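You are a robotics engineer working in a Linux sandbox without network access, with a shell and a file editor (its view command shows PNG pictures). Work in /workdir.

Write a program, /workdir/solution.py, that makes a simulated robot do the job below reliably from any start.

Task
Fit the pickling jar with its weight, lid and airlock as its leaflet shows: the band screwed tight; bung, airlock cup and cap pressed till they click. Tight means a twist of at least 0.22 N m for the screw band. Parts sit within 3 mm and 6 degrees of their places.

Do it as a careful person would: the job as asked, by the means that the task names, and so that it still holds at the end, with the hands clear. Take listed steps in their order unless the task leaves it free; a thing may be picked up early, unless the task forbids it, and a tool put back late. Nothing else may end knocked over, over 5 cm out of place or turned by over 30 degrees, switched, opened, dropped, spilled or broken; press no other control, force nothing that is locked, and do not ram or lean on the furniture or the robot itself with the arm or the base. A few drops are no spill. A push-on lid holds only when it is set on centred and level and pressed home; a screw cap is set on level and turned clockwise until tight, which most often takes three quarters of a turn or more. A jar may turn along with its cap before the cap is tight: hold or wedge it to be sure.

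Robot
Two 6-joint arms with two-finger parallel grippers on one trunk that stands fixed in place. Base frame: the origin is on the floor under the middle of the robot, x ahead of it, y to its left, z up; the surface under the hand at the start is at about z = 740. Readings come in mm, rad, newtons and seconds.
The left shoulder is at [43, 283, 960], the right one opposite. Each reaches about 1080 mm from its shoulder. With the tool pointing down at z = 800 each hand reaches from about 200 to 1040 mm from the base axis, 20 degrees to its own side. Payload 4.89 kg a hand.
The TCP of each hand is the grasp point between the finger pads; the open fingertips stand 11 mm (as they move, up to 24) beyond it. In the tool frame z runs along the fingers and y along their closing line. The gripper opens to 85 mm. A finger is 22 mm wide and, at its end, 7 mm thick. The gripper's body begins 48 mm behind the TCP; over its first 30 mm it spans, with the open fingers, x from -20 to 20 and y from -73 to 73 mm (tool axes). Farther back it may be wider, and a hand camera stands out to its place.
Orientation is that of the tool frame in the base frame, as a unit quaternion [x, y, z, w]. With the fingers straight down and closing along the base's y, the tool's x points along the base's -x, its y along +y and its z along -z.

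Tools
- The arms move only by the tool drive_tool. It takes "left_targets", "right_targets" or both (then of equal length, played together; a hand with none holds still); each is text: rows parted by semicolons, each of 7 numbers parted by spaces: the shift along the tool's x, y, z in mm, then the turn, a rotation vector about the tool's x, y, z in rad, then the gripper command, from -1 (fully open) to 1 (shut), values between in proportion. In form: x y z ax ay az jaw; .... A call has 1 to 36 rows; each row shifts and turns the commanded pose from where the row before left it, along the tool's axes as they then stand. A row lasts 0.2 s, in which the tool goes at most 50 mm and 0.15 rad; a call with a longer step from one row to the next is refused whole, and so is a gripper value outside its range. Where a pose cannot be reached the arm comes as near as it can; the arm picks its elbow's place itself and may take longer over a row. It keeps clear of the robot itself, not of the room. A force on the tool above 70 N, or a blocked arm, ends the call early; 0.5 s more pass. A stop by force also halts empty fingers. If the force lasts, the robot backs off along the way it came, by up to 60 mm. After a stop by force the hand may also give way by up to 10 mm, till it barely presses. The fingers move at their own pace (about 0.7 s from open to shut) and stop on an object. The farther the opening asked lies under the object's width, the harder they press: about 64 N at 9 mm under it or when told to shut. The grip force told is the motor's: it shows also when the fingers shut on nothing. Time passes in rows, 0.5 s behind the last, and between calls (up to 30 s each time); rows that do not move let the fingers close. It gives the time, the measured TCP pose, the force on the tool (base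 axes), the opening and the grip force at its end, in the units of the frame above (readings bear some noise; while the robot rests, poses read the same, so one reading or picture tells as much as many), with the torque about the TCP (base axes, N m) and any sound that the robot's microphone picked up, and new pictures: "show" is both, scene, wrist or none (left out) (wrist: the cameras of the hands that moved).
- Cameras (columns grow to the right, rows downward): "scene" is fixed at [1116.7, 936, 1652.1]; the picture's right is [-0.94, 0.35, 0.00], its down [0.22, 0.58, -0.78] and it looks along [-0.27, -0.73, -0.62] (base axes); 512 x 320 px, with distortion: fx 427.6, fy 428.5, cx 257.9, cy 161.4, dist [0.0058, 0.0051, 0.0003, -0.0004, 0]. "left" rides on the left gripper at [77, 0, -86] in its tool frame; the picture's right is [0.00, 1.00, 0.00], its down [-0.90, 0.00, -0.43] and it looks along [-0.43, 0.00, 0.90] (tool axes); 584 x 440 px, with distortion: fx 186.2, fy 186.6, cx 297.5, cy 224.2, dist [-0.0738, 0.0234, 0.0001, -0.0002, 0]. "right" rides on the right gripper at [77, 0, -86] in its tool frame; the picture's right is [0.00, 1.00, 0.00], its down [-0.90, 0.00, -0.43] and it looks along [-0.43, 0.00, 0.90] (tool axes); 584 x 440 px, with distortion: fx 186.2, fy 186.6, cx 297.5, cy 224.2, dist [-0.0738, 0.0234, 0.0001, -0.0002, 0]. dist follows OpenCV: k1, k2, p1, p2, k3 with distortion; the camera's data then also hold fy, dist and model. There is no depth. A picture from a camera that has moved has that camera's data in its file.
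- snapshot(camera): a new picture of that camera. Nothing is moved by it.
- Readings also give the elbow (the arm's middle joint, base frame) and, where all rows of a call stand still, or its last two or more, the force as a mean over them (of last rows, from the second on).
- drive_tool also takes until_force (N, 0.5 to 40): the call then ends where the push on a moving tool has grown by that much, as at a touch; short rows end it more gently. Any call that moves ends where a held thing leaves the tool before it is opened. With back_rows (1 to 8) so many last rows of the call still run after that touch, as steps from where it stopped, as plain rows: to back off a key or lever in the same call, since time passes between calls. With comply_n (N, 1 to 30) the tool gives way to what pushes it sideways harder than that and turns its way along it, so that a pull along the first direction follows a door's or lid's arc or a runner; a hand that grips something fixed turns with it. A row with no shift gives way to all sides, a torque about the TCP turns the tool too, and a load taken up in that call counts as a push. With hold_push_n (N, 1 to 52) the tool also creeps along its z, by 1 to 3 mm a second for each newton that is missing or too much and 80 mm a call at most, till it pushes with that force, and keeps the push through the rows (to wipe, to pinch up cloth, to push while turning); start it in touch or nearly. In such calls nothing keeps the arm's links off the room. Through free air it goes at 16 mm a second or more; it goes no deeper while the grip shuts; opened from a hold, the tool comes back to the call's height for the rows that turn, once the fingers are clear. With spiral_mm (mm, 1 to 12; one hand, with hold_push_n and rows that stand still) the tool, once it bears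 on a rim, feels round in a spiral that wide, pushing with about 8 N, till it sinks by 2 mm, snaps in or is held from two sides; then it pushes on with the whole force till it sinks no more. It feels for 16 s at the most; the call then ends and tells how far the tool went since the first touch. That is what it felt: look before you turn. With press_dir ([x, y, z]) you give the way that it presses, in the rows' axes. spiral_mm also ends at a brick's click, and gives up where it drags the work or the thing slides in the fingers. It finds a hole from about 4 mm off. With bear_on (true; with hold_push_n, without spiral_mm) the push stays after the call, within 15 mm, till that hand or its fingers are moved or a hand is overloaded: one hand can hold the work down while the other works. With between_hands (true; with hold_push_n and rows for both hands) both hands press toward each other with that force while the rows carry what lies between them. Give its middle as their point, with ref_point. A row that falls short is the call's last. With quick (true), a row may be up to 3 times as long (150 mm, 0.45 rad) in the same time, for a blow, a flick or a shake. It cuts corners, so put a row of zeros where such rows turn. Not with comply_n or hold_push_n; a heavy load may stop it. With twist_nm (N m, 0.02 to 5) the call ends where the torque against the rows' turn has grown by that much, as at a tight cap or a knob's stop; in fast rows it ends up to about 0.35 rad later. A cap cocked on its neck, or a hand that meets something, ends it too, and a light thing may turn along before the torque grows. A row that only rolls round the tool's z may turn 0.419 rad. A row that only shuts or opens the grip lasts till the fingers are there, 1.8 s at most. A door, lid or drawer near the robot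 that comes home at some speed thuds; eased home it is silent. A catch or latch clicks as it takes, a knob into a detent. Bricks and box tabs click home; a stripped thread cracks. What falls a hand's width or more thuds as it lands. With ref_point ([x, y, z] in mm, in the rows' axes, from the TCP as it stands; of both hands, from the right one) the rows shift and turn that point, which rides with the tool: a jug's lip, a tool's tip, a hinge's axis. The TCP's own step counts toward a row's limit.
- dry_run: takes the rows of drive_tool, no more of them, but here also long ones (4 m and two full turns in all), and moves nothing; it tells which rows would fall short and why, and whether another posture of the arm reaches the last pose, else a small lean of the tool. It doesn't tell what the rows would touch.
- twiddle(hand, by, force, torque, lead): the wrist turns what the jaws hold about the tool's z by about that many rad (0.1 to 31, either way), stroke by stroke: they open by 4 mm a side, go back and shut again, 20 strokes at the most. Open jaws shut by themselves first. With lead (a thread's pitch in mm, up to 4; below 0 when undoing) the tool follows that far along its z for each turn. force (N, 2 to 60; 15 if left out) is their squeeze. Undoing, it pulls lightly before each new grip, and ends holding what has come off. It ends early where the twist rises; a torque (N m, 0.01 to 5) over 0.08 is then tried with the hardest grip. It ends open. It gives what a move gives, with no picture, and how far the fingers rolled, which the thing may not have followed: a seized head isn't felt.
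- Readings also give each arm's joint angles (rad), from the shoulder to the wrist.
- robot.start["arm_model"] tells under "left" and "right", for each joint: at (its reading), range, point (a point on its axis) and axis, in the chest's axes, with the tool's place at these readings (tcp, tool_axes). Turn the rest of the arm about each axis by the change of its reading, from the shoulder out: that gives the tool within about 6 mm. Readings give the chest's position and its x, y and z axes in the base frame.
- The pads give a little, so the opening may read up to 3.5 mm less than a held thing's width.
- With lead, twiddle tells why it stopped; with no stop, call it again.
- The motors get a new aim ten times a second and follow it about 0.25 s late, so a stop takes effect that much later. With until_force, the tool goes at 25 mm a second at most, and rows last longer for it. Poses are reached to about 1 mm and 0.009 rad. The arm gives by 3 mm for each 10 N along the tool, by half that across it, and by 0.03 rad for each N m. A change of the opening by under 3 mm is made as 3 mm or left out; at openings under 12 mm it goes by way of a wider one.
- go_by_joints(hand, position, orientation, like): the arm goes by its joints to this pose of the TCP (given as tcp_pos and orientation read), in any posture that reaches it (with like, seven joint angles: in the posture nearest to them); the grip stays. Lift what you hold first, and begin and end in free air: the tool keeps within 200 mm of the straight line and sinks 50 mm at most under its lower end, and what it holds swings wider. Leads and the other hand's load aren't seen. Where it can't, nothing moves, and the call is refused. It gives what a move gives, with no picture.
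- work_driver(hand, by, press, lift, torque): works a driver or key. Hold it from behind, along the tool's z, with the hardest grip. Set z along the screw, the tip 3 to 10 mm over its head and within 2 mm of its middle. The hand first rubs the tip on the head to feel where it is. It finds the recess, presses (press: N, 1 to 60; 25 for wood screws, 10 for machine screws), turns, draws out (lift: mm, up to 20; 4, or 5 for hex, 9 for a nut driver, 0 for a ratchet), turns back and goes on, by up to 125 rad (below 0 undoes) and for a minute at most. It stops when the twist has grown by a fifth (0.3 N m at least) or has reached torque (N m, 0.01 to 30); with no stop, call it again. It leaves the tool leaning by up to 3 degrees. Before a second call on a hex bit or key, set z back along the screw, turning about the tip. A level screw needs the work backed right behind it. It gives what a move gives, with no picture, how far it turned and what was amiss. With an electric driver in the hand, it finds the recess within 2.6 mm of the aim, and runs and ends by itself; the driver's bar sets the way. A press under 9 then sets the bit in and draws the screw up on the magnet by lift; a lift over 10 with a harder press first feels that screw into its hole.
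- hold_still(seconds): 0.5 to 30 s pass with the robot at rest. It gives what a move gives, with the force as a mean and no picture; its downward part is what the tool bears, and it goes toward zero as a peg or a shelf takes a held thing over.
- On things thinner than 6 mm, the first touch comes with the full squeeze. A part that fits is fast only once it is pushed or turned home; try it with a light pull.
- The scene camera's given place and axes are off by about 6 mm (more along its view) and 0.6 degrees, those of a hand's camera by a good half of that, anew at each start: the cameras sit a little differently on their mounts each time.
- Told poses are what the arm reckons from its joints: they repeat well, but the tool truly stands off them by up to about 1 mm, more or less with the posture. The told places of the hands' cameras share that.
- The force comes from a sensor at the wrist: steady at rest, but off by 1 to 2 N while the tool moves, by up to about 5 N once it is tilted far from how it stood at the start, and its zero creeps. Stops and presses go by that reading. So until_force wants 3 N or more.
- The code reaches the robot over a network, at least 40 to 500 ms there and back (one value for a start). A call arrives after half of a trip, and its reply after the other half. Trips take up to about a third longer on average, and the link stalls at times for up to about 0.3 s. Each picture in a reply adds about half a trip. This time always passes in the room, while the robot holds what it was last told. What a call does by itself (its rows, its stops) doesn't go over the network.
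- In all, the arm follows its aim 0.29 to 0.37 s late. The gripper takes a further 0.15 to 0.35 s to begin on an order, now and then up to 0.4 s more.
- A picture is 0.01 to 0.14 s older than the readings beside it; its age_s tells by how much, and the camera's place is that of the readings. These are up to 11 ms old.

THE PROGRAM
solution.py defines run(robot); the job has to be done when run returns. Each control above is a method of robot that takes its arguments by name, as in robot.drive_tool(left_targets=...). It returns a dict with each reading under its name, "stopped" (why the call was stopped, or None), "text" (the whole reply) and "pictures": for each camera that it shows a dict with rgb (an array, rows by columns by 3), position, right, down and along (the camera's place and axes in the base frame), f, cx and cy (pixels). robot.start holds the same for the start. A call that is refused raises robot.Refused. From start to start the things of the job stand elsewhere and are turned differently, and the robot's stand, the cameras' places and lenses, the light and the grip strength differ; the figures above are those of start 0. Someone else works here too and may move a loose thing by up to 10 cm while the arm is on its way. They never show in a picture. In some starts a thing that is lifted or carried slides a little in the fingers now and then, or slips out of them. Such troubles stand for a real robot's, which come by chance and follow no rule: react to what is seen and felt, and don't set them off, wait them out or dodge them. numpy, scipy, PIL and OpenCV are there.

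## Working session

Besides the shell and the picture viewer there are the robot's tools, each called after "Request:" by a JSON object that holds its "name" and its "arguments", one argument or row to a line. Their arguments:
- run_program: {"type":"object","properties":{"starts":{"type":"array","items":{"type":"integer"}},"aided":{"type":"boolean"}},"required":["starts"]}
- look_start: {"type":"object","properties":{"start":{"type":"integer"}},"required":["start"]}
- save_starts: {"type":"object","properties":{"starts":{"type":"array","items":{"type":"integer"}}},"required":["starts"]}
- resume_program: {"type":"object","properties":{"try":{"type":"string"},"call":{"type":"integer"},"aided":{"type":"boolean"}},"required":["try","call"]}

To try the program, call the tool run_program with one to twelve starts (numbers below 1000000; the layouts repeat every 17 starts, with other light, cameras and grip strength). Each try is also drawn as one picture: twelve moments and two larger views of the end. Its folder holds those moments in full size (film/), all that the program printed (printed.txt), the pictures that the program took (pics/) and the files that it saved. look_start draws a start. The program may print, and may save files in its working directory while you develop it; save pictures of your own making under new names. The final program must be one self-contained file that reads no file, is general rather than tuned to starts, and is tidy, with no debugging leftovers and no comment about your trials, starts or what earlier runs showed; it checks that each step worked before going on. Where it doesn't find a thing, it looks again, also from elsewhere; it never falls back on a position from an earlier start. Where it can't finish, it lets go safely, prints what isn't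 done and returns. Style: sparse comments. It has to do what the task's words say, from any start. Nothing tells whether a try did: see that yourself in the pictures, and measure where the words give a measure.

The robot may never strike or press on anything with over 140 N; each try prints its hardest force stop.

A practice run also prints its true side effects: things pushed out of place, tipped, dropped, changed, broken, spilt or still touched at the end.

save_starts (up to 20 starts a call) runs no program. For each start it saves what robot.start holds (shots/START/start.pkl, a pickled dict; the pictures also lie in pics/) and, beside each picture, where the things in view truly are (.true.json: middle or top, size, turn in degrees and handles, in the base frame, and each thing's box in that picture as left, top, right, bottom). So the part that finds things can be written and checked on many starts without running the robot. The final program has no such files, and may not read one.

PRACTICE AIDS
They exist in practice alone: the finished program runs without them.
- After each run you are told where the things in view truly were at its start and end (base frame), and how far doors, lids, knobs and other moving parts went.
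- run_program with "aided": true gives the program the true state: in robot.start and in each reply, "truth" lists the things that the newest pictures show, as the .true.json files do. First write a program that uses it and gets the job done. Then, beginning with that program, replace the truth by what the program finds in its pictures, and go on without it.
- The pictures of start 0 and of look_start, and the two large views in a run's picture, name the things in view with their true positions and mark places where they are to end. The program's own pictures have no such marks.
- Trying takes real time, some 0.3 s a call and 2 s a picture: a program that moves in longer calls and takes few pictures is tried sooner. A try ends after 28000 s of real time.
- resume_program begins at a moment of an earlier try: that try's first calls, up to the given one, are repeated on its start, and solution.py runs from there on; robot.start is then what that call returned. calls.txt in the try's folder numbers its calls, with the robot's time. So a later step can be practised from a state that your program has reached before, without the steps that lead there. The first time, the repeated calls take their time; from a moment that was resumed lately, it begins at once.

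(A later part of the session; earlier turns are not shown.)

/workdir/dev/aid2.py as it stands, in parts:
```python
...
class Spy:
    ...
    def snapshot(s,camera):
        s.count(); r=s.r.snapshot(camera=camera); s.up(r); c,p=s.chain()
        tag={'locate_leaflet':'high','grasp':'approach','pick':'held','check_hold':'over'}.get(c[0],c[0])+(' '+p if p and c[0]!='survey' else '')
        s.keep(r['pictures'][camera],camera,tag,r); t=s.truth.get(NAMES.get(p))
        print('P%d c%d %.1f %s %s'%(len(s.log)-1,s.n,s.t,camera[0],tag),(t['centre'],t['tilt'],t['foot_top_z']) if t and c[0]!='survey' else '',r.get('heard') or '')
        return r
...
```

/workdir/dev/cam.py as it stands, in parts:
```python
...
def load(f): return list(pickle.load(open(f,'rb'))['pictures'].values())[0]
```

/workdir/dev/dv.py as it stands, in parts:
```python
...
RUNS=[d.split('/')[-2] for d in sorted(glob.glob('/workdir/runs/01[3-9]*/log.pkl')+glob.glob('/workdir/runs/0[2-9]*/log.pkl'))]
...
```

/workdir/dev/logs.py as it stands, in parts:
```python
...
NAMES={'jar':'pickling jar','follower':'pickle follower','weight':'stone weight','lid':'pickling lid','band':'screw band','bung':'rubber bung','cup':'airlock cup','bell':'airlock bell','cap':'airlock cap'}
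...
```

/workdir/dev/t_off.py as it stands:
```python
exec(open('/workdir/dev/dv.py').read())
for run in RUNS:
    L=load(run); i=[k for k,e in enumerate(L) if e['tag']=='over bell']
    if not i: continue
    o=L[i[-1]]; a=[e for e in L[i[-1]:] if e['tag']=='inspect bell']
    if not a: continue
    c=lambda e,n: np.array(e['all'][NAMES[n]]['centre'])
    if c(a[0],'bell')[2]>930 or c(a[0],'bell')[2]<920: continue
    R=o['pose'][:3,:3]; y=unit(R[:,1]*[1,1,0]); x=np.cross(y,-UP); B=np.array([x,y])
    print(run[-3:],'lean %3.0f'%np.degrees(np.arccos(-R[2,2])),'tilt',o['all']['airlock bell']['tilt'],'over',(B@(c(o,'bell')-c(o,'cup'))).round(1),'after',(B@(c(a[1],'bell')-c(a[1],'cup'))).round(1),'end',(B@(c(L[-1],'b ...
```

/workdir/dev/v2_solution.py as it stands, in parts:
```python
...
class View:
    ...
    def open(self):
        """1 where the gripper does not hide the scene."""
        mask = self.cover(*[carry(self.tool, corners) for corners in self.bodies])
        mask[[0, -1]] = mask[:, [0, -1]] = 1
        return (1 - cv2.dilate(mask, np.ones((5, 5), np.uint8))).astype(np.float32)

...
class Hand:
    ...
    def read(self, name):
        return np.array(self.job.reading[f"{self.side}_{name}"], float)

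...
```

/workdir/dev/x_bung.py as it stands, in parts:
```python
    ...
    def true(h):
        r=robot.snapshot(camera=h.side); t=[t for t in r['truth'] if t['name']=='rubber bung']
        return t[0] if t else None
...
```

```bash
cd /workdir; export OMP_NUM_THREADS=1 OPENBLAS_NUM_THREADS=1; cat dev/dv.py; ls runs/024_start561 runs/026_start638; timeout 500 python3 dev/t_off.py runs/023_* runs/024_* 2>&1 | tail -30
```

```text
import sys,glob,numpy as np,cv2,time
sys.path.insert(0,'/workdir/dev')
from logs import load,pic,rgb,sheet,NAMES
exec('\n\n'.join(open(f).read() for f in sorted(glob.glob('/workdir/src/*.py'))))
np.set_printoptions(suppress=True,precision=2,linewidth=200)
def view(e,mount=np.eye(4),load=False): return View(pic(e),mount,e.get('pose'),(gripper_hulls(e['width']) if e['side'] else [])+([carry(e['hold'],P[e['load']].skin())] if load and e.get('load') else []))
def true_pose(part,t):
    tilt=np.radians(t['tilt']); yaw=np.radians(t['yaw'])
    ax=rotation([0,0,yaw])@rotation([tilt,0,0])@UP if t['tilt']>20 else UP
    foot=np.array(t['centre'])-ax*part.height/2
    if t['tilt']<3: foot[2]=t['foot_top_z'][0]
    return axis_frame(foot,ax)
def truth(e,name,key='truth'):
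    T={x['name']:x for x in e['truth']} if key=='truth' else e['all']
    return T.get(NAMES.get(name,name))
def crop(v,part,pose,size=300,draw=True,others=(),span=1.25,dots=None):
    px=v.project(carry(pose,part.skin(24))); c=(px.max(0)+px.min(0))/2; h=max((px.max(0)-px.min(0)).max()/2*span,10); k=size/(2*h)
    A=np.array([[k,0,size/2-k*c[0]],[0,k,size/2-k*c[1]]]); im=cv2.warpAffine(v.rgb,A,(size,size),flags=cv2.INTER_CUBIC).clip(0,255).astype(np.uint8)
    if draw:
        for p in visible_edges(part,pose,v,others)[1]: cv2.circle(im,tuple(np.round(8*(A@[*p,1])).astype(int)),8,(255,0,255),-1,cv2.LINE_AA,3)
    return im
_M={}
def mount(run,side):
    import os,pickle
    f=f'/workdir/v/mount_{run}_{side}.npy'
    if not os.path.exists(f):
        L=load(run); V=[view(e) for e in L if e['tag'] in('survey','start','calib','high') and e['side']==side]
        np.save(f,find_mount(V))
    return np.load(f)
P={p.name:p for p in make_parts()}
import pickle,os
RUNS=[d.split('/')[-2] for d in sorted(glob.glob('/workdir/runs/01[3-9]*/log.pkl')+glob.glob('/workdir/runs/0[2-9]*/log.pkl'))]
def survey(run):
    L=load(run); S=[]
    for e in L:
        if e['tag'] not in('scene','start','high','survey','calib'): break
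        S.append(e)
    return S,[view(e,mount(run,e['side']) if e['side'] else np.eye(4)) for e in S],S[-1]['all']
class Plot:
    def __init__(s,x0,x1,y0,y1,n=520,g=.5):
        s.b=(x0,x1,y0,y1); s.n=n; s.im=np.full((n,n,3),255,np.uint8)
        for v in np.arange(-5,5,g): cv2.line(s.im,s.p(v,y0),s.p(v,y1),(200,)*3 if abs(v)>1e-6 else (0,)*3); cv2.line(s.im,s.p(x0,v),s.p(x1,v),(200,)*3 if abs(v)>1e-6 else (0,)*3)
    def p(s,x,y): x0,x1,y0,y1=s.b; return int((x-x0)/(x1-x0)*s.n),int((y1-y)/(y1-y0)*s.n)
    def dot(s,x,y,c,r=2): cv2.circle(s.im,s.p(x,y),r,c,-1)
COL=dict(jar=(128,128,0),follower=(0,180,0),weight=(0,0,0),lid=(0,220,220),band=(140,70,20),bung=(255,0,0),cup=(255,0,255),bell=(0,0,255),cap=(230,210,0))

def axis_frame(foot, axis):
    """A frame at foot whose z is axis."""
    axis = unit(axis)
    x = unit(np.cross([0, 1, 0] if abs(axis[1]) < 0.9 else [1, 0, 0], axis))
    return frame(foot, np.column_stack([x, np.cross(axis, x), axis]))


runs/024_start561:
calls.txt
film
film.png
log.pkl
log.txt
pics
printed.txt
solution.py

runs/026_start638:
calls.txt
film
film.png
pics
printed.txt
solution.py
313 lean  10 tilt 0 over [0. 0.] after [0.2 1. ] end [0.2 1. ] 1.0 | weight-jar 2.0 weight-fol 2.0
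409 lean   1 tilt 0 over [0. 0.] after [0. 0.] end [0. 0.] 0.0 | weight-jar 1.0 weight-fol 1.0
418 lean   0 tilt 0 over [-0.6  1.3] after [0. 0.] end [0. 0.] 0.0 | weight-jar 1.0 weight-fol 1.4
544 lean  10 tilt 0 over [0. 0.] after [0. 0.] end [1.  0.2] 1.0 | weight-jar 0.0 weight-fol 1.0
545 lean   0 tilt 0 over [-0.5  0.9] after [-0.5  0.9] end [0.4 1.4] 1.4 | weight-jar 2.2 weight-fol 1.0
547 lean  10 tilt 0 over [ 0.9 -0.3] after [ 0.9 -0.3] end [0. 0.] 0.0 | weight-jar 0.0 weight-fol 1.0
548 lean  59 tilt 1 over [-0.8  1.2] after [-1.8  1.3] end [-1.8  1.3] 2.2 | weight-jar 2.2 weight-fol 1.0
553 lean   0 tilt 0 over [1.  0.2] after [0. 0.] end [0. 0.] 0.0 | weight-jar 2.0 weight-fol 2.2
554 lean  60 tilt 1 over [-2.2 -0.1] after [-0.5  0.9] end [-0.5  0.9] 1.0 | weight-jar 1.4 weight-fol 1.0
555 lean  90 tilt 1 over [1.5 1.3] after [0. 0.] end [0. 0.] 0.0 | weight-jar 2.2 weight-fol 2.2
558 lean  10 tilt 0 over [-0.5  0.9] after [0.7 2.7] end [0.7 2.7] 2.8 | weight-jar 1.0 weight-fol 1.0
560 lean   0 tilt 0 over [ 1.2 -0.8] after [-1.  -0.2] end [-1.  -0.2] 1.0 | weight-jar 1.0 weight-fol 1.0
561 lean  10 tilt 0 over [-0.8 -1.2] after [-2.  -0.3] end [-2.  -0.3] 2.0 | weight-jar 1.4 weight-fol 1.4
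566 lean   0 tilt 0 over [0. 0.] after [-1.8 -1.3] end [-0.8 -1.2] 1.4 | weight-jar 1.4 weight-fol 0.0
567 lean   1 tilt 0 over [-0.2  1. ] after [0. 0.] end [ 0.2 -1. ] 1.0 | weight-jar 1.0 weight-fol 0.0
568 lean  10 tilt 0 over [0. 1.] after [1. 1.] end [1. 1.] 1.4 | weight-jar 1.0 weight-fol 2.0
569 lean   0 tilt 1 over [0. 1.] after [-1.  1.] end [-1.  1.] 1.4 | weight-jar 2.0 weight-fol 1.0
573 lean   0 tilt 0 over [-0.3  0.9] after [0.6 1.3] end [0.6 1.3] 1.4 | weight-jar 2.2 weight-fol 1.4
574 lean   1 tilt 0 over [-0.3  2.2] after [0.7 1.9] end [0.7 1.9] 2.0 | weight-jar 1.4 weight-fol 1.4
576 lean   0 tilt 0 over [ 0.9 -0.5] after [0. 0.] end [0. 0.] 0.0 | weight-jar 0.0 weight-fol 0.0
```

```bash
cd /workdir; cat src/e_table.py; cat src/e_fit.py
```

```text
class Table:
    """What stands on the table, as far as it has been seen."""

    LEAFLET = np.array([(96.5, 0), (-37, 265), (-96.5, 0)])
    LEAFLET_WIDTH = 420
    TRAY = 100  # half its width
    STEP = 3
    GRID = np.moveaxis(np.mgrid[450.0:1200:STEP, -690:691:STEP, :1], 0, -1)[:, :, 0]

    def __init__(self):
        self.parts, self.sockets = make_parts(), make_sockets()
        self.jar = self.parts[0]
        self.stack = [self.jar]
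        self.leaflet, self.trays = None, []
        self.heaps, self.bumps = [], []
        self.sought_in_vain = {part: [] for part in self.parts}

    def others(self, but):
        return [thing for thing in self.parts + self.sockets if thing.pose is not None and thing is not but]

    def leaflet_distance(self, points):
        local = carry(inv(self.leaflet), points)
        front, top, back = self.LEAFLET
        faces = [(local[..., ::2] - a) @ unit([(b - a)[1], (a - b)[0]]) for a, b in ((front, top), (top, back))]
        beside = np.maximum(abs(local[..., 1]) - self.LEAFLET_WIDTH / 2, 0)
        return np.hypot(beside, np.maximum(np.max(faces + [local[..., 2] - top[1]], 0), 0))

    def distance(self, points, but=None):
        """How far each point is from the nearest thing."""
        distance = self.leaflet_distance(points) - 5
        for past in self.past_trays(points):
            beside, above = np.maximum(abs(past + 2) - 2, 0), np.maximum(points[..., 2] - TRAY_RIM, 0)
            distance = np.minimum(distance, np.hypot(beside, above))
        for thing in self.others(but):
            distance = np.minimum(distance, thing.distance(carry(inv(thing.pose), points)))
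        for cloud in filter(len, (self.heaps, self.bumps)):
            distance = np.minimum(distance, cKDTree(cloud).query(points, distance_upper_bound=80)[0])
        return distance

    def find_leaflet(self, views):
        """Places the sheet so that it is white just inside its border and not just outside."""
        front, top, _ = np.insert(self.LEAFLET, 1, 0, axis=1)
        length, side = norm(top - front), self.LEAFLET_WIDTH / 2
        papers = [np.exp(-(view.colours[..., :2] ** 2).sum(-1) / 0.04) * (view.colours[..., 2] > 4.3) * view.open
                  for view in views]

        def whiteness(tries, margin):
            border = [(s * (side - margin), t * length) for s in (-1, 1) for t in np.linspace(0.05, 0.95, 7)]
            border += [(s * side, t) for s in np.linspace(-0.95, 0.95, 8) for t in (margin, length - margin)]
            points = [front + [0, y, 0] + t * (top - front) / length for y, t in border]
            points += [(x, s * (side - margin), 0) for s in (-1, 1) for x in np.linspace(-70, 80, 12)]
            turns = Rotation.from_rotvec(-tries[:, 2:] * UP).as_matrix()
            points = np.array(points) @ turns + (tries * [1, 1, 0] + TABLE * UP)[:, None]
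            return sum(view.sample(paper, view.project(points)).mean(1) for view, paper in zip(views, papers))

        best = np.array([520.0, 0, 0])
        for step, counts in ((16, (13, 20, 6)), (6, (4, 4, 4)), (2, (4, 4, 4))):
            tries = best + lattice(counts, (step, step, step / 250))
            scores = in_batches(lambda some: whiteness(some, step + 6) - whiteness(some, -step - 6), tries, 700)
            best = tries[scores.argmax()]
        if scores.max() > 0.05 * len(views):
            self.leaflet = turned(best[2], (*best[:2], TABLE))

    def find_trays(self, views):
        """Looks for the two square rims in a map of edges as from straight above."""
        points, grain, total = self.GRID + TRAY_RIM * UP, 0, 1e-3
        for view in views:
            weight = (view.shows(points) * (300 / norm(points - view.pose[:3, 3], axis=-1)) ** 3)[..., None]
            grain, total = grain + weight * view.grain_of(view.sample(view.tones, view.project(points))), total + weight
        grain = (grain / total).astype(np.float32)
        normals = np.array([(1, 0), (0, 1), (-1, 0), (0, -1)])[:, None]
        rim = (self.TRAY - 2) * (normals + np.linspace(-0.85, 0.85, 9)[:, None] * normals[..., ::-1])

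        def scores(tries, image):
            c, s = np.cos(tries[:, 2]), np.sin(tries[:, 2])
            turns = np.moveaxis(np.array([[c, s], [-s, c]]), -1, 0)[:, None]
            cells = (rim @ turns + tries[:, None, None, :2] - self.GRID[0, 0, :2]) / self.STEP
            sides = (View.sample(image, cells[..., ::-1]) * doubled((normals @ turns)[..., ::-1])).sum(-1).mean(-1)
            return np.sort(sides)[:, :3].mean(1)

        tries = lattice((28, 56, 13), (8, 8, 0.06)) + [780, 0, 0]
        blurred = cv2.GaussianBlur(grain, (0, 0), 1)
        merits = in_batches(lambda some: scores(some, blurred), tries, 2000)
        self.trays = []
        for _ in range(2):
            best = tries[merits.argmax()]
            merits[norm((tries - best)[:, :2], axis=1) < 180] = 0
            near = best + lattice((8, 8, 7), (1, 1, 0.008))
            fine = scores(near, grain)
            if fine.max() > 0.45:
                x, y, turn = near[fine.argmax()]
                self.trays.append(turned(turn, (x, y, 0)))

    def past_trays(self, points):
        """For each tray, how far outside it each point lies as seen from above."""
        return [abs(carry(inv(tray), points)[..., :2]).max(-1) - self.TRAY for tray in self.trays]

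    def floor(self, point):
        """The point on the table or a tray that lies under the given one."""
        return np.array([*point[:2], TRAY_FLOOR if any(past < 0 for past in self.past_trays(point)) else TABLE])

    @staticmethod
    def agreed(views, images, points, share=0.5):
        """A quantile of what the images show at the points, over the views that show them from near by."""
        values = np.array([view.sample(image, view.project(points)) for view, image in zip(views, images)])
        ranges = np.array([norm(points - view.pose[:3, 3], axis=-1) for view in views])
        ranges[~np.array([view.shows(points) for view in views])] = np.inf
        values[~(ranges < ranges.min(0) + 200)] = np.inf
        values.sort(0)
        picks = (share * np.isfinite(values).sum(0)).astype(int)
        return np.nan_to_num(np.take_along_axis(values, picks[None], 0)[0], posinf=0)

    def overhead(self, views):
        """The colours just over the table as from straight above, and how they differ from the wood round them."""
        points = self.GRID + (TABLE + 18) * UP
        colours = in_batches(lambda some: self.agreed(views, [view.colours for view in views], some), points, 25)
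        wood = np.median(colours[(abs(points[..., :2] - [830, 0]) < [150, 400]).all(-1) & (colours[..., 2] > 0)], 0)
        colours[(self.leaflet_distance(points) < 3) | (colours[..., 2] == 0)] = wood
        around = cv2.resize(ndimage.median_filter(colours[::5, ::5], (11, 11, 1)), colours.shape[1::-1])
        return colours - around * UP, colours - around

    def map_obstacles(self, views):
        """Notes coloured heaps that are none of the parts."""
        points = self.GRID[::4, ::4, None] + np.arange(TABLE + 12, TABLE + 135, 12)[:, None] * UP
        tints = [abs(view.colours @ np.array([0.89, 0.46, 0], np.float32)) for view in views]
        tinted = in_batches(lambda some: self.agreed(views, tints, some, 0.1), points, 8) > 0.15
        labels = ndimage.label(tinted & (self.distance(points) > 14))[0]
        footprints = np.bincount(labels[..., 0].ravel())
        self.heaps = points[np.isin(labels, np.nonzero(footprints[1:] > 30)[0] + 1)]

    def likely_spots(self, part, overhead):
        """Places where a patch of the part's size and colour stands out, with the colour's mismatch."""
        blur = np.array([1, 1, 0]) * min(part.radius, 36) / 2.2 / self.STEP
        colours, contrast = (ndimage.gaussian_filter(m, blur) for m in overhead)
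        mismatch = norm((colours - part.colour) * [1.5, 1, 0.5], axis=-1)
        merit = np.minimum(norm(contrast * [1, 1, 0.5], axis=-1), 0.25) - mismatch
        merit -= 0.0015 * np.maximum(abs(self.GRID[..., :2] - [800, 0]) - [230, 430], 0).sum(-1)
        peaks = merit == ndimage.maximum_filter(merit, 7)
        spots = self.GRID[peaks] + (TABLE + 18) * UP
        free = self.distance(spots, part) > 5
        for other in self.others(part):
            free &= norm((spots - other.middle)[:, :2], axis=1) > other.radius * (other.tilt < 0.4)
        return [(self.floor(spots[i]), mismatch[peaks][i]) for i in np.argsort(-merit[peaks]) if free[i]][:8]

    def past_jar(self, point, eyes):
        """Whether the jar leaves a point on the table in sight from each of those places."""
        if self.jar.pose is None or norm((point - self.jar.top)[:2]) < 40:
            return True
        return self.jar.distance(np.linspace(point, eyes, 20)[2:] - self.jar.pose[:3, 3]).min(0) > 8

    def encloses_another(self, part, pose):
        """Whether the top of another part would lie inside this one."""
        x, y, z = carry(inv(pose), np.reshape([other.top for other in self.others(part)], (-1, 3))).T
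        return any((np.hypot(x, y) < part.radius / 2) & (0 < z) & (z < part.height + 6))

    def find(self, part, poses, views, overhead, unlikely, least):
        """Looks for a part all over the table; at the unlikely places it must match better."""
        shifts = lattice([int(3 + part.radius ** 2 / 100)] * 2 + [1], (2.4, 2.4, 4))
        eyes, best = np.array([view.pose[:3, 3] for view in views]), (least, None)
        for spot, mismatch in self.likely_spots(part, overhead):
            if best[0] < 0.6 - mismatch / 2:
                around = spot + lattice((1, 1, 1), 15 + part.radius / 2) + part.centre * UP
                shown = np.array([view.shows(around).mean() for view in views]) * self.past_jar(around.mean(0), eyes)
                near = [views[i] for i in np.argsort(norm(eyes - spot, axis=1) - 500 * shown)[:4]]
                score, pose = match_resting(part, shifted(poses, spot), near, shifts, self.others(part))
                score -= 0.12 * sum(norm(carry(pose, UP * part.height / 2) - place) < 20 for place in unlikely)
                score -= 0.15 * self.encloses_another(part, pose)
                best = max(best, (score - mismatch / 2, pose), key=lambda fit: fit[0])
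        if best[1] is not None:
            self.place(part, best[1])

    def take_stock(self, views):
        """Finds the jar and the loose parts anew, the most distinct first; what is not found has no pose."""
        unlikely = {part: places + [other.middle for other in self.others(part)]
                    for part, places in self.sought_in_vain.items()}
        for thing in self.parts + self.sockets:
            thing.pose = None
        self.heaps, self.bumps = [], []
        self.find_trays(views)
        overhead, named = self.overhead(views), {part.name: part for part in self.parts}
        for part in map(named.get, ("jar", "bell", "bung", "cap", "follower", "lid", "weight", "band", "cup")):
            if part not in self.stack[1:]:
                self.find(part, part.rests, views, overhead, unlikely[part], 0.29 if part is self.jar else 0.36)
        for part in self.parts[len(self.stack):]:
            if part.pose is None and part.lifted:
                self.find(part, part.rests + part.leanings, views, overhead, unlikely[part], 0.1)
        self.map_obstacles(views)

    def place(self, part, pose):
        """Notes a part's pose; what is fitted moves with the jar, and what nearly rests on the floor does so."""
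        if part in self.stack:
            for fitted in self.stack:
                fitted.pose = frame((*carry(pose, UP * part.height)[:2], fitted.seat))
            return
        centre = carry(pose, UP * part.centre)
        rest = min(part.rests, key=lambda rest: abs(rest[2, 2] - pose[2, 2]))
        rest = turned(np.arctan2(*pose[1::-1, 2]) - np.arctan2(*rest[1::-1, 2]), self.floor(centre)) @ rest
        low = (centre - carry(rest, UP * part.centre))[2] < (6.5 if part.lifted else 14)
        part.pose = rest if low and angle_between(rest[:3, 2], pose[:3, 2]) < 0.09 else pose

    def height_error(self, views):
        """How much higher these views show the resting parts than they are."""
        errors, shifts = [], lattice((3, 3, 4), (2, 2, 3.5))
        for part in self.parts:
            if part.pose is not None and not part.clear:
                skin = carry(part.pose, part.skin())
                near = [view for view in views if norm(view.pose[:3, 3] - part.top) < 380 and view.shows(skin).all()]
                if len(near) > 2:
                    score, pose = match_resting(part, [part.pose], near, shifts, self.others(part))
                    if score > part.least:
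                        errors.append(carry(pose - part.pose, UP * part.centre)[2])
        return np.median(errors or [0])

    def measure(self, part, views):
        """Corrects a part's pose from close views; returns its pose as seen, or None if it is not there."""
        centre, others, least = carry(part.pose, UP * part.centre), self.others(part), part.least
        if part in self.stack:
            score, pose = match_level(part, part.pose, views, others, 12)
        elif centre[2] < TABLE + 70:
            poses = [part.pose, *shifted(part.rests, self.floor(centre))]
            score, pose = match_resting(part, poses, views, lattice((6, 6, 1), (2, 2, 3)), others)
            found_again = any(norm(part.middle - place) < 20 for place in self.sought_in_vain[part])
            least -= 0.08 * part.clear + 0.04 * found_again
        elif part.seat + part.height < self.jar.top[2]:
            score, pose = match_level(part, frame((*centre[:2], part.seat)), views, others, 6)
            mouth = self.jar.top + self.jar.skin() * [0.4, 0.4, 0]
            score, least = score - colour_error(part, views, [mouth, carry(pose, part.skin())], 0.5), 0.28
        else:
            score, pose = match_resting(part, [frame(centre - UP * part.centre)], views, lattice((5, 5, 4), 2), others)
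        if score < 0.68 and part.lifted and part not in self.stack:
            astray = self.match_astray(part, centre, views)
            if astray[0] > max(score, part.least) + 0.13:
                score, pose = astray
        if score < least:
            self.sought_in_vain[part].append(part.middle)
            return None
        self.place(part, pose)
        return pose

    def match_astray(self, part, near, views):
        """The best score and pose of a part that may lean on something or have come to rest anywhere on the jar."""
        top = max((fitted.top for fitted in self.stack), key=lambda top: top[2])
        base = top if near[2] > TABLE + 70 else self.floor(near)
        sunk = [frame((*base[:2], z)) for z in np.arange(part.entered, base[2], 5)]
        poses = [*shifted(part.rests + part.leanings, base), *sunk]
        return match_resting(part, poses, views, lattice((12, 12, 0), 2.4), self.others(part))

    def confirm(self, part, view):
        """Tells whether one more view shows the part where it is thought to be, unless something hides it."""
        shown, free = (len(visible_edges(part, part.pose, view, others)[0]) for others in (self.others(part), ()))
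        if shown < free / 2 or view.shows(carry(part.pose, part.skin())).mean() < 0.5:
            return True
        score, pose = match_level(part, part.pose, [view], self.others(part), 7.5)
        return score > (0.27 if part.clear else 0.35) and norm(pose - part.pose) < 3.5

    def find_sockets(self, part, views):
        """Notes the tray's sockets near a part, where they may be in the fingers' way."""
        spot = frame((*part.middle[:2], TRAY_FLOOR))
        for socket in self.sockets:
            socket.pose = None
        for socket in self.sockets:
            shifts = lattice((32, 32, 0), 1.6)
            shifts = shifts[self.distance(spot[:3, 3] + shifts + socket.height * UP) > socket.radius - 3]
            if len(shifts):
                score, pose = match_resting(socket, [spot], views, shifts, ())
                socket.pose = pose if score > 0.5 else None

    def bare_spots(self, part, near):
        """A few clear places for the part, not far from that point."""
        spots, best = lattice((12, 30, 0), 10) + [760, 0, TABLE], []
        room = np.min([self.distance(spots + z * UP, part) for z in (15, 70)], 0)
        cost = np.maximum(85 - room, 0) + 0.08 * norm(spots - near, axis=1)
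        for _ in range(3):
            best.append(self.floor(spots[cost.argmin()]))
            cost[norm(spots - best[-1], axis=1) < 130] = np.inf
        return best
def visible_edges(part, pose, view, others=(), spacing=2.5):
    """Points on the edges of a part that a view shows, in the part's frame, with their pixels and normals."""
    eye = carry(inv(pose), view.pose[:3, 3])
    step = spacing * norm(eye) / view.focal[0]
    heading, lines = np.arctan2(eye[1], eye[0]), []
    for r, z in part.rims:
        count = max(int(2 * np.pi * r / step), 6)
        turn = heading + np.arange(count) * 2 * np.pi / count
        lines.append([(r + 0 * turn, turn + ahead, z + 0 * turn) for ahead in (0, 0.02)])
    for (r0, z0), (r1, z1) in part.flanks:
        grazing = (r0 + (r1 - r0) * (eye[2] - z0) / (z1 - z0)) / max(np.hypot(*eye[:2]), 1e-3)
        count = int((z1 - z0) * np.hypot(*unit(eye)[:2]) / step)
        if abs(grazing) < 1 and count:
            share = np.tile((np.arange(count) + 0.5) / count, 2)
            turn = heading + np.repeat([-1, 1], count) * np.arccos(grazing)
            lines.append([(r0 + (r1 - r0) * s, turn, z0 + (z1 - z0) * s) for s in (share, share + 0.02)])
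    r, turn, z = np.moveaxis(np.concatenate(lines, -1), 1, 0)
    points, ahead = np.stack([r * np.cos(turn), r * np.sin(turn), z], -1)
    pixels = view.project(carry(pose, points))
    normals = unit(view.project(carry(pose, ahead)) - pixels)[:, ::-1] * [1, -1]
    sight = points[:, None] + unit(eye - points)[:, None] * np.arange(1, 75, 1.5)[:, None]
    seen = (view.sample(view.open, pixels) > 0.9) & (part.distance(sight).min(1) > -0.45)
    for other in others:
        if not other.clear or norm((pose - other.pose)[:2, 3]) > other.radius:
            seen &= other.distance(carry(inv(other.pose) @ pose, 2 * sight - points[:, None] - 0.5)).min(1) > -0.3
    return points[seen], pixels[seen], normals[seen]


def freedom(shift, turn=(0, 0, 0), axes=np.eye(3)):
    """How far a part may be from its supposed pose: along and about the axes."""
    return np.kron(np.eye(2), axes) * np.concatenate([shift, turn])


def match_edges(part, pose, view, others, reach):
    """A function of the part's pose that tells how far its edges miss those in the view."""
    points, pixels, normals = visible_edges(part, pose, view, others)
    if not len(points):
        return lambda pose: np.zeros(0)
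    offsets, weights = view.nearest_edges(pixels, normals, reach)

    def misses(pose):
        error = ((view.project(carry(pose, points)) - pixels) * normals).sum(1) - offsets
        return np.sign(error) * np.sqrt(weights * np.log1p((error / (0.45 * reach)) ** 2))

    return misses


def fit_edges(part, pose, views, slack, others=(), reaches=(2.5, 1.6, 1.1, 0.9)):
    """The pose near the given one at which the part's edges lie best on those in the views."""
    pivot = carry(pose, UP * part.height / 2)

    def moved(change):
        shift, turn = np.split(slack @ change, 2)
        return frame(pivot + shift, rotation(turn)) @ shifted(pose, -pivot)

    change = np.zeros(6)
    for reach in reaches:
        matches = [match_edges(part, moved(change), view, others, reach) for view in views]
        change = optimize.least_squares(lambda c: np.concatenate([c] + [misses(moved(c)) for misses in matches]),
                                        change, max_nfev=8, x_scale="jac").x
    return moved(change)


def doubled(normals):
    """The directions with their angles doubled, so that opposite ones are alike."""
    x, y = np.moveaxis(normals, -1, 0)
    return np.stack([x * x - y * y, 2 * x * y], -1)


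def edge_scores(part, pose, views, shifts, others=()):
    """For each shift of the part, how well its edges agree with the views, from about 0 to 1."""
    total, count = np.zeros(len(shifts)), 0
    for view in views:
        points, _, normals = visible_edges(part, pose, view, others)
        if len(points):
            def score(some):
                grain = view.sample(view.grain, view.project(carry(pose, points) + some[:, None]))
                return (grain * doubled(normals)).sum((1, 2))

            total += in_batches(score, shifts, 150)
            count += len(points)
    return total / max(count, 20)


def colour_error(part, views, bodies, share):
    """How far that share of the pixels which all the convex bodies cover is from having the part's colour."""
    pixels = np.vstack([view.colours[np.all([view.open, *map(view.cover, bodies)], 0)] for view in views])
    if not part.colour or not len(pixels):
        return 0
    mismatch = np.quantile(norm((pixels - part.colour) * [1.5, 1, 0], axis=1), share)
    return max(mismatch - (0.4 if part.clear else 0.17), 0)


def mouth_evidence(part, pose, view):
    """Positive if the end of a deep part that a view shows is a dark foot or a bright top, else negative."""
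    eye = carry(inv(pose), view.pose[:3, 3])
    end = UP * part.height * (eye[2] > part.height / 2)
    whole, spot = (view.colours[view.cover(carry(pose, points)) * view.open > 0, 2]
                   for points in (part.skin(), part.skin() * [0.4, 0.4, 0] + end))
    facing = unit(eye - end)[2]
    return facing * (np.median(spot) - np.quantile(whole, 0.7) + 0.6) if abs(facing) > 0.25 and len(spot) else 0


def agreement(part, pose, views, others=()):
    """How well a part at that pose explains the views, by its edges and its colour."""
    score = edge_scores(part, pose, views, np.zeros((1, 3)), others)[0]
    return score - colour_error(part, views, [carry(pose, part.skin())], 0.25)


def match_resting(part, poses, views, shifts, others):
    """Tries each pose at all shifts and fits the likeliest; returns the best score and pose.

    Upside down, a hollow part shows all the edges that it shows upright, and more; so a near tie tells that it is.
    """
    scores = np.array([edge_scores(part, pose, views, shifts, others) for pose in poses])
    favour, fits = -0.035 if part.lifted else 0.03, []
    scores += favour * np.array(poses)[:, 2:3, 2]
    for i in np.argsort(-scores.max(1))[:4]:
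        if scores[i].max() > 0.7 * scores.max() or not fits:
            pose = shifted(poses[i], shifts[scores[i].argmax()])
            pose = fit_edges(part, pose, views, freedom((2, 2, 1), (0.03, 0.03, 0.1)), others)
            if angle_between(pose[:3, 2], UP) < 0.09:
                pose = frame(carry(pose, UP * part.centre) - UP * part.centre)
                pose = fit_edges(part, pose, views, freedom((1, 1, 0.5)), others, (1.1, 0.9))
            fits.append((agreement(part, pose, views, others), pose))
    score, pose = max(fits, key=lambda fit: fit[0] + favour * fit[1][2, 2])
    if part.deep and part.lifted and sum(mouth_evidence(part, pose, view) for view in views) < 0:
        pose = pose @ frame(UP * part.height, DOWN)
    return score, pose


def match_level(part, pose, views, others, reach):
    """The best score and pose of a part that may have moved sideways."""
    shifts = lattice((int(reach / 1.5),) * 2 + (0,), 1.5)
    pose = shifted(pose, shifts[edge_scores(part, pose, views, shifts, others).argmax()])
    pose = fit_edges(part, pose, views, freedom((1, 1, 0)), others, (1.6, 1.1, 0.9))
    return agreement(part, pose, views, others), pose


def match_held(part, hold, before, after):
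    """How far a held part has slid along the fingers between two views, and how alike its edges then look."""
    points, _, normals = visible_edges(part, before.tool @ hold, before, spacing=1.5)
    slides = np.arange(-48, 49) / 4
    pixels = before.project(carry(before.tool, carry(hold, points) + slides[:, None, None] * UP))
    offsets, weights = before.nearest_edges(pixels[48], normals, 1.2)
    pixels += offsets[:, None] * normals

    def features(view, pixels):
        across = view.sample(view.tones, pixels[..., None, :] + np.linspace(-3.2, 3.2, 9)[:, None] * normals[:, None])
        slopes = norm(np.diff(across, axis=-2), axis=-1)
        strength = (view.sample(view.grain, pixels) * doubled(normals)).sum(-1) * slopes[..., 3:5].mean(-1) ** 0.3
        slopes -= slopes.mean(-1, keepdims=True)
        return strength @ weights ** 2, slopes / np.sqrt((slopes ** 2).sum(-1, keepdims=True) + view.faint ** 2)

    (strength, profiles), (strengths, tried) = features(before, pixels[48]), features(after, pixels)
    scores = 0.6 * strengths / (strength + 1) + 0.4 * (tried * profiles).sum((1, 2)) / ((profiles ** 2).sum() + 1)
    best = (scores - 0.004 * abs(slides) - 0.03 * (slides != 0)).argmax()
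    return slides[best], scores[best]
```

```bash
cd /workdir; export OMP_NUM_THREADS=1 OPENBLAS_NUM_THREADS=1; cat > dev/t_off2.py <<'E'
exec(open('/workdir/dev/dv.py').read())
for run in RUNS:
    if run[:3] not in('021','022','023','024'): continue
    L=load(run); out=[]; last=None
    for e in L:
        T={x['name']:x for x in e['truth'] or []}
        if NAMES['weight'] in T and NAMES['jar'] in T and 845<T[NAMES['weight']]['centre'][2]<853:
            j=np.array(T[NAMES['jar']]['centre'])[:2]
            d=tuple((np.array(T[NAMES['weight']]['centre'])[:2]-j).round().astype(int).tolist())
            f=tuple((np.array(T[NAMES['follower']]['centre'])[:2]-j).round().astype(int).tolist()) if NAMES['follower'] in T else None
            if (d,f)!=last: out.append('%s:w%s f%s'%(e['tag'].replace('inspect ','i-').replace('approach ','a-'),str(d).replace(' ',''),str(f).replace(' ','')))
            last=(d,f)
    print(run[-3:],' | '.join(out[:9]))
E
timeout 550 python3 dev/t_off2.py
```

```text
529 
530 
533 
534 
537 
540 
544 i-weight:w(0,-2) f(-1,-1) | i-weight:w(-1,0) f(-1,0) | i-band:w(0,0) f(-1,0) | i-bung:w(-1,-1) f(-1,0) | over cup:w(0,0) f(-1,0)
545 i-weight:w(-2,-1) f(-1,1) | i-weight:w(-1,-1) f(-1,0) | i-band:w(-3,1) f(-2,1) | i-band:w(-2,2) f(-1,1) | i-bung:w(-3,1) f(-1,1) | i-bung:w(-3,1) f(-1,0) | i-cup:w(-2,1) f(-1,1)
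546 i-weight:w(2,1) f(1,0) | i-weight:w(1,2) f(0,1) | i-band:w(1,1) f(0,1) | i-band:w(1,1) f(0,0) | i-bung:w(0,1) f(-1,0) | i-cup:w(0,1) f(-1,1)
547 i-weight:w(1,-3) f(1,-1) | i-weight:w(0,0) f(0,1) | i-band:w(0,0) f(0,0) | i-band:w(-1,0) f(0,1) | i-bung:w(0,0) f(1,0)
548 i-weight:w(2,1) f(1,0) | i-weight:w(1,0) f(0,0) | i-band:w(2,1) f(1,1) | i-bung:w(0,2) f(0,1) | i-cup:w(1,1) f(0,1) | over bell:w(1,1) f(1,1) | over bell:w(1,2) f(1,1)
553 i-weight:w(1,1) f(1,0) | i-weight:w(0,1) f(0,0) | i-band:w(-1,0) f(0,-1) | i-bung:w(0,0) f(0,-1) | i-bung:w(0,1) f(1,-1) | i-cup:w(0,2) f(1,0)
554 i-weight:w(-2,-2) f(-1,-1) | i-weight:w(-1,0) f(-1,0) | i-band:w(-1,-1) f(-1,0)
555 i-weight:w(1,-3) f(0,-2) | i-weight:w(0,-1) f(0,-1) | i-band:w(2,-1) f(1,-1) | i-band:w(2,-2) f(1,-1) | held bung:w(2,-1) f(1,0) | i-lid:w(1,-1) f(0,0) | i-cap:w(2,-1) f(0,0)
558 i-weight:w(0,0) f(0,1) | i-weight:w(-1,0) f(-1,1) | i-band:w(0,0) f(0,0) | i-band:w(-1,0) f(-1,1) | i-bung:w(0,0) f(-1,1) | i-bung:w(-1,0) f(0,0) | over cup:w(-1,-1) f(0,0) | over cup:w(-1,0) f(0,0) | i-cup:w(0,-1) f(0,0)
560 i-weight:w(2,0) f(1,-1) | i-weight:w(1,0) f(0,0) | i-band:w(0,1) f(0,0) | i-band:w(0,0) f(0,0) | i-cup:w(1,0) f(0,0)
561 i-weight:w(-2,-1) f(-1,-1) | i-weight:w(-1,-1) f(0,0) | i-band:w(-1,0) f(0,0) | i-band:w(-1,-1) f(0,0)
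566 i-weight:w(2,2) f(1,1) | i-weight:w(1,0) f(1,0) | i-band:w(1,-1) f(0,-1) | i-bung:w(1,-1) f(1,-1)
567 i-weight:w(-1,-2) f(-1,-2) | i-weight:w(0,0) f(0,0) | over band:w(-1,-2) f(-1,-2) | i-band:w(0,-1) f(0,-1)
568 i-weight:w(-2,-2) f(-1,-1) | i-weight:w(-1,0) f(0,0) | i-band:w(-1,-1) f(0,0) | i-band:w(-1,0) f(1,0)
569 i-weight:w(3,-1) f(1,-1) | i-weight:w(2,0) f(1,0) | i-band:w(1,0) f(0,0) | i-band:w(2,0) f(1,0)
573 i-weight:w(-2,1) f(-1,0) | i-weight:w(-2,0) f(-1,0) | i-band:w(-1,1) f(0,0) | i-band:w(-1,2) f(-1,1) | i-cup:w(-1,2) f(0,1)
574 i-weight:w(0,0) f(-1,-1) | i-weight:w(1,1) f(0,0) | i-bung:w(1,1) f(1,0) | i-cup:w(1,1) f(0,0)
576 i-weight:w(0,0) f(0,-1) | i-weight:w(0,0) f(0,0) | i-band:w(0,0) f(0,-1) | i-band:w(0,1) f(0,0) | i-bung:w(0,0) f(0,0)
```

```bash
cd /workdir; grep -n "insp .* weight" runs/02[34]*/log.txt | cut -c1-170 | head -70; python3 - <<'E'
import json,glob
f=sorted(glob.glob('/workdir/shots/0/pics/*scene*.true.json'))[0]
print(open(f).read()[:3000])
E
```

```text
runs/023_start544/log.txt:230:   insp 2 weight [ 732.  -358.9  753. ] tilt 0 ERR [ 0.  -0.9  0. ] 0 mz -0.4
runs/023_start544/log.txt:308:   insp 2 weight [ 837.7 -105.7  753. ] tilt 0 ERR [-0.3 -0.7  0. ] 0 mz -0.5
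runs/023_start544/log.txt:348:   insp 2 weight [832.9 -33.  849. ] tilt 0 ERR [-0.1  1.   0. ] 0 mz -0.5
runs/023_start544/log.txt:380:   insp 2 weight [831.2 -33.9 849. ] tilt 0 ERR [-0.8 -0.9  0. ] 0 mz -0.5
runs/023_start545/log.txt:107:   insp 2 weight [ 677.1 -351.2  759. ] tilt 0 ERR [0.1 0.8 0. ] 0 mz -6.6
runs/023_start545/log.txt:144:   insp 2 weight [679.4 -64.3 849. ] tilt 0 ERR [-0.6  0.7  0. ] 0 mz -6.6
runs/023_start545/log.txt:180:   insp 2 weight [680.4 -64.5 849. ] tilt 0 ERR [-0.6  0.5  0. ] 0 mz -6.6
runs/023_start546/log.txt:109:   insp 2 weight [ 685.7 -428.7  753. ] tilt 0 ERR [ 0.7 -0.7  0. ] 0 mz 3.8
runs/023_start546/log.txt:149:   insp 2 weight [608.9 -74.1 849. ] tilt 0 ERR [ 0.9 -0.1  0. ] 0 mz 3.8
runs/023_start546/log.txt:186:   insp 2 weight [608.5 -73.1 849. ] tilt 0 ERR [ 1.5 -0.1  0. ] 0 mz 3.8
runs/023_start547/log.txt:181:   insp 2 weight [ 680.1 -274.4  753. ] tilt 0 ERR [0.1 0.6 0. ] 0 mz 2.5
runs/023_start547/log.txt:216:   insp 2 weight [726.7  80.5 849. ] tilt 0 ERR [-0.3  1.5  0. ] 0 mz 2.5
runs/023_start547/log.txt:249:   insp 2 weight [727.1  81.  849. ] tilt 0 ERR [0.1 0.  0. ] 0 mz 2.5
runs/023_start548/log.txt:226:   insp 2 weight [ 790.2 -254.7  759. ] tilt 0 ERR [-0.8 -0.7  0. ] 0 mz 9.9
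runs/023_start548/log.txt:293:   insp 2 weight [ 789.6 -248.1  759. ] tilt 0 ERR [-1.4 -0.1  0. ] 0 mz 9.5
runs/023_start548/log.txt:333:   insp 2 weight [747.9  -2.3 849. ] tilt 0 ERR [-1.1 -0.3  0. ] 0 mz 9.5
runs/023_start548/log.txt:365:   insp 2 weight [746.2  -2.8 849. ] tilt 0 ERR [-0.8  0.2  0. ] 0 mz 9.5
runs/023_start553/log.txt:245:   insp 2 weight [ 773.3 -271.6  753. ] tilt 0 ERR [-0.7 -0.6  0. ] 0 mz 3.9
runs/023_start553/log.txt:278:   insp 2 weight [829.7 108.2 849. ] tilt 0 ERR [-1.3  0.2  0. ] 0 mz 3.9
runs/023_start553/log.txt:312:   insp 2 weight [830.2 107.6 849. ] tilt 0 ERR [0.2 0.6 0. ] 0 mz -0.7
runs/023_start554/log.txt:110:   insp 2 weight [ 732.9 -292.6  759. ] tilt 0 ERR [-0.1 -0.6  0. ] 0 mz 1.8
runs/023_start554/log.txt:185:   insp 2 weight [831.8 -72.3 753. ] tilt 0 ERR [-0.2 -0.3  0. ] 0 mz 2.3
runs/023_start554/log.txt:222:   insp 2 weight [759.1 -31.4 849. ] tilt 0 ERR [-0.9 -0.4  0. ] 0 mz 2.3
runs/023_start554/log.txt:258:   insp 2 weight [760.4 -29.7 849. ] tilt 0 ERR [-0.6 -0.7  0. ] 0 mz 2.3
runs/023_start555/log.txt:107:   insp 2 weight [ 762.8 -273.8  759. ] tilt 0 ERR [0.8 0.2 0. ] 0 mz 0.2
runs/023_start555/log.txt:144:   insp 2 weight [741.3 -29.  849. ] tilt 0 ERR [0.3 1.  0. ] 0 mz 0.2
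runs/023_start555/log.txt:180:   insp 2 weight [740.9 -28.7 849. ] tilt 0 ERR [ 0.9 -0.7  0. ] 0 mz 0.2
runs/023_start558/log.txt:111:   insp 2 weight [ 754.8 -303.3  759. ] tilt 0 ERR [-0.2  0.7  0. ] 0 mz -1.3
runs/023_start558/log.txt:145:   insp 2 weight [840.9 -20.1 849. ] tilt 0 ERR [-0.1  0.9  0. ] 0 mz -1.3
runs/023_start558/log.txt:180:   insp 2 weight [840.5 -20.7 849. ] tilt 0 ERR [0.5 0.3 0. ] 0 mz -1.3
runs/023_start560/log.txt:191:   insp 2 weight [ 655.9 -294.8  759. ] tilt 0 ERR [-0.1 -0.8  0. ] 0 mz 7.7
runs/023_start560/log.txt:230:   insp 2 weight [ 716.8 -100.7  849. ] tilt 0 ERR [-0.2 -0.7  0. ] 0 mz 7.7
runs/023_start560/log.txt:259:   insp 2 weight [715.7 -98.8 849. ] tilt 0 ERR [-0.3  1.2  0. ] 0 mz 7.7
runs/024_start561/log.txt:108:   insp 2 weight [ 732.5 -359.5  753. ] tilt 0 ERR [ 0.5 -1.5  0. ] 0 mz -0.5
runs/024_start561/log.txt:179:   insp 2 weight [ 788.4 -226.2  759. ] tilt 0 ERR [ 0.4 -0.2  0. ] 0 mz -0.9
runs/024_start561/log.txt:216:   insp 2 weight [831.  -33.9 849. ] tilt 0 ERR [-0.  -0.9  0. ] 0 mz -0.9
runs/024_start561/log.txt:246:   insp 2 weight [832.2 -32.2 849. ] tilt 0 ERR [0.2 0.8 0. ] 0 mz -0.9
runs/024_start566/log.txt:227:   insp 2 weight [ 633.3 -374.6  753. ] tilt 0 ERR [ 0.3 -1.6  0. ] 0 mz 3.6
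runs/024_start566/log.txt:266:   insp 2 weight [621.5 -11.4 849. ] tilt 0 ERR [ 0.5 -1.4  0. ] 0 mz 3.6
runs/024_start566/log.txt:299:   insp 2 weight [620.6 -12.  849. ] tilt 0 ERR [ 0.6 -0.   0. ] 0 mz 3.6
runs/024_start567/log.txt:108:   insp 2 weight [ 694.  -246.3  759. ] tilt 0 ERR [ 1.  -0.3  0. ] 0 mz 1.7
runs/024_start567/log.txt:147:   insp 2 weight [650.2 -42.7 849. ] tilt 0 ERR [ 0.2 -0.7  0. ] 0 mz 1.7
runs/024_start567/log.txt:177:   insp 2 weight [651.7 -41.4 849. ] tilt 0 ERR [ 0.7 -1.4  0. ] 0 mz 1.7
runs/024_start568/log.txt:206:   insp 2 weight [ 722.1 -334.5  753. ] tilt 0 ERR [ 0.1 -1.5  0. ] 0 mz -4.5
runs/024_start568/log.txt:240:   insp 2 weight [821.5   4.8 849. ] tilt 0 ERR [-0.5 -1.2  0. ] 0 mz -4.5
runs/024_start568/log.txt:272:   insp 2 weight [823.    5.5 849. ] tilt 0 ERR [-0.  -1.5  0. ] 0 mz -4.5
runs/024_start569/log.txt:107:   insp 2 weight [ 742.1 -206.5  759. ] tilt 0 ERR [0.1 0.5 0. ] 0 mz 4.0
runs/024_start569/log.txt:147:   insp 2 weight [733.3   7.9 849. ] tilt 0 ERR [-0.7  0.9  0. ] 0 mz 4.0
runs/024_start569/log.txt:180:   insp 2 weight [732.4   7.9 849. ] tilt 0 ERR [-0.6 -0.1  0. ] 0 mz 4.0
runs/024_start573/log.txt:107:   insp 2 weight [ 741.5 -248.6  759. ] tilt 0 ERR [0.5 0.4 0. ] 0 mz -5.1
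runs/024_start573/log.txt:143:   insp 2 weight [705.1 -42.9 849. ] tilt 0 ERR [0.1 0.1 0. ] 0 mz -5.1
runs/024_start573/log.txt:173:   insp 2 weight [706.1 -43.  849. ] tilt 0 ERR [1.1 1.  0. ] 0 mz -5.1
runs/024_start574/log.txt:109:   insp 2 weight [ 661.9 -312.9  753. ] tilt 0 ERR [-0.1  0.1  0. ] 0 mz -0.2
runs/024_start574/log.txt:143:   insp 2 weight [741.7  -2.2 849. ] tilt 0 ERR [-0.3  0.8  0. ] 0 mz -0.2
runs/024_start574/log.txt:173:   insp 2 weight [743.5  -1.8 849. ] tilt 0 ERR [0.5 0.2 0. ] 0 mz -0.2
runs/024_start576/log.txt:107:   insp 2 weight [ 628.7 -275.6  753. ] tilt 0 ERR [-0.3 -0.6  0. ] 0 mz -1.8
runs/024_start576/log.txt:145:   insp 2 weight [683.5  64.2 849. ] tilt 0 ERR [-0.5  0.2  0. ] 0 mz -1.8
runs/024_start576/log.txt:178:   insp 2 weight [682.2  64.3 849. ] tilt 0 ERR [-0.8  0.3  0. ] 0 mz -1.8
{"time_s": 0.0, "things": [{"name": "pickling jar", "centre": [833.0, -32.0, 807.0], "size": [90.0, 90.0, 135.0], "yaw": 142.0, "tilt": 0, "foot_top_z": [740.0, 875.0], "box": [222, 147, 252, 194]}, {"name": "pickle follower", "centre": [839.0, -184.0, 766.0], "size": [44.0, 44.0, 41.0], "yaw": -67.0, "tilt": 0, "foot_top_z": [746.0, 787.0], "box": [216, 147, 228, 161]}, {"name": "stone weight", "centre": [732.0, -358.0, 753.0], "size": [42.0, 42.0, 26.0], "yaw": 22.0, "tilt": 0, "foot_top_z": [740.0, 766.0], "box": [230, 117, 242, 128]}, {"name": "pickling lid", "centre": [757.0, -179.0, 756.0], "size": [53.0, 53.0, 21.0], "yaw": 157.0, "tilt": 0, "foot_top_z": [746.0, 767.0], "box": [238, 145, 253, 156]}, {"name": "airlock bell", "centre": [828.0, 128.0, 766.0], "size": [24.0, 24.0, 41.0], "yaw": -126.0, "tilt": 0, "foot_top_z": [746.0, 787.0], "box": [252, 205, 261, 221]}, {"name": "screw band", "centre": [867.0, -277.0, 754.0], "size": [59.0, 59.0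, 16.0], "yaw": 0.0, "tilt": 0, "foot_top_z": [746.0, 762.0], "box": [199, 135, 216, 148]}, {"name": "rubber bung", "centre": [905.0, 110.0, 756.0], "size": [25.0, 25.0, 21.0], "yaw": 129.0, "tilt": 0, "foot_top_z": [746.0, 767.0], "box": [225, 213, 234, 222]}, {"name": "airlock cup", "centre": [745.0, 214.0, 763.0], "size": [34.0, 34.0, 66.0], "yaw": -10.0, "tilt": 90, "foot_top_z": [743.0, 783.0], "box": [287, 215, 302, 236]}, {"name": "airlock cap", "centre": [991.0, 229.0, 746.0], "size": [40.0, 40.0, 13.0], "yaw": -130.0, "tilt": 0, "foot_top_z": [740.0, 753.0], "box": [204, 252, 220, 268]}, {"name": "pickling leaflet", "centre": [585.0, 43.0, 873.0], "size": [420.0, 193.0, 265.0], "yaw": 96.0, "tilt": 0, "foot_top_z": [740.0, 1005.0], "box": [263, 76, 391, 236]}, {"name": "jar lid tray", "centre": [820.0, -230.0, 746.0], "size": [200.0, 200.0, 12.0], "yaw": 90.0, "tilt": 0, "foot_top_z": [740.0, 752.0], "box": [190, 127, 260, 172]}, {"name": "green t-shirt", "centre": [741.0, -512.0, 772.0], "corners": [[785.0, -413.0, 742.0], [641.0, -583.0, 743.0], [690.0, -613.0, 744.0], [858.0, -465.0, 748.0]], "top_z": 851.0, "own_corners": [[745.0, -591.0, 741.0], [737.0, -519.0, 741.0], [839.0, -463.0, 741.0], [664.0, -567.0, 741.0]], "lies_open": 0.21, "neck": [763.0, -428.0, 745.0], "box": [197, 79, 245, 120]}]}
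```

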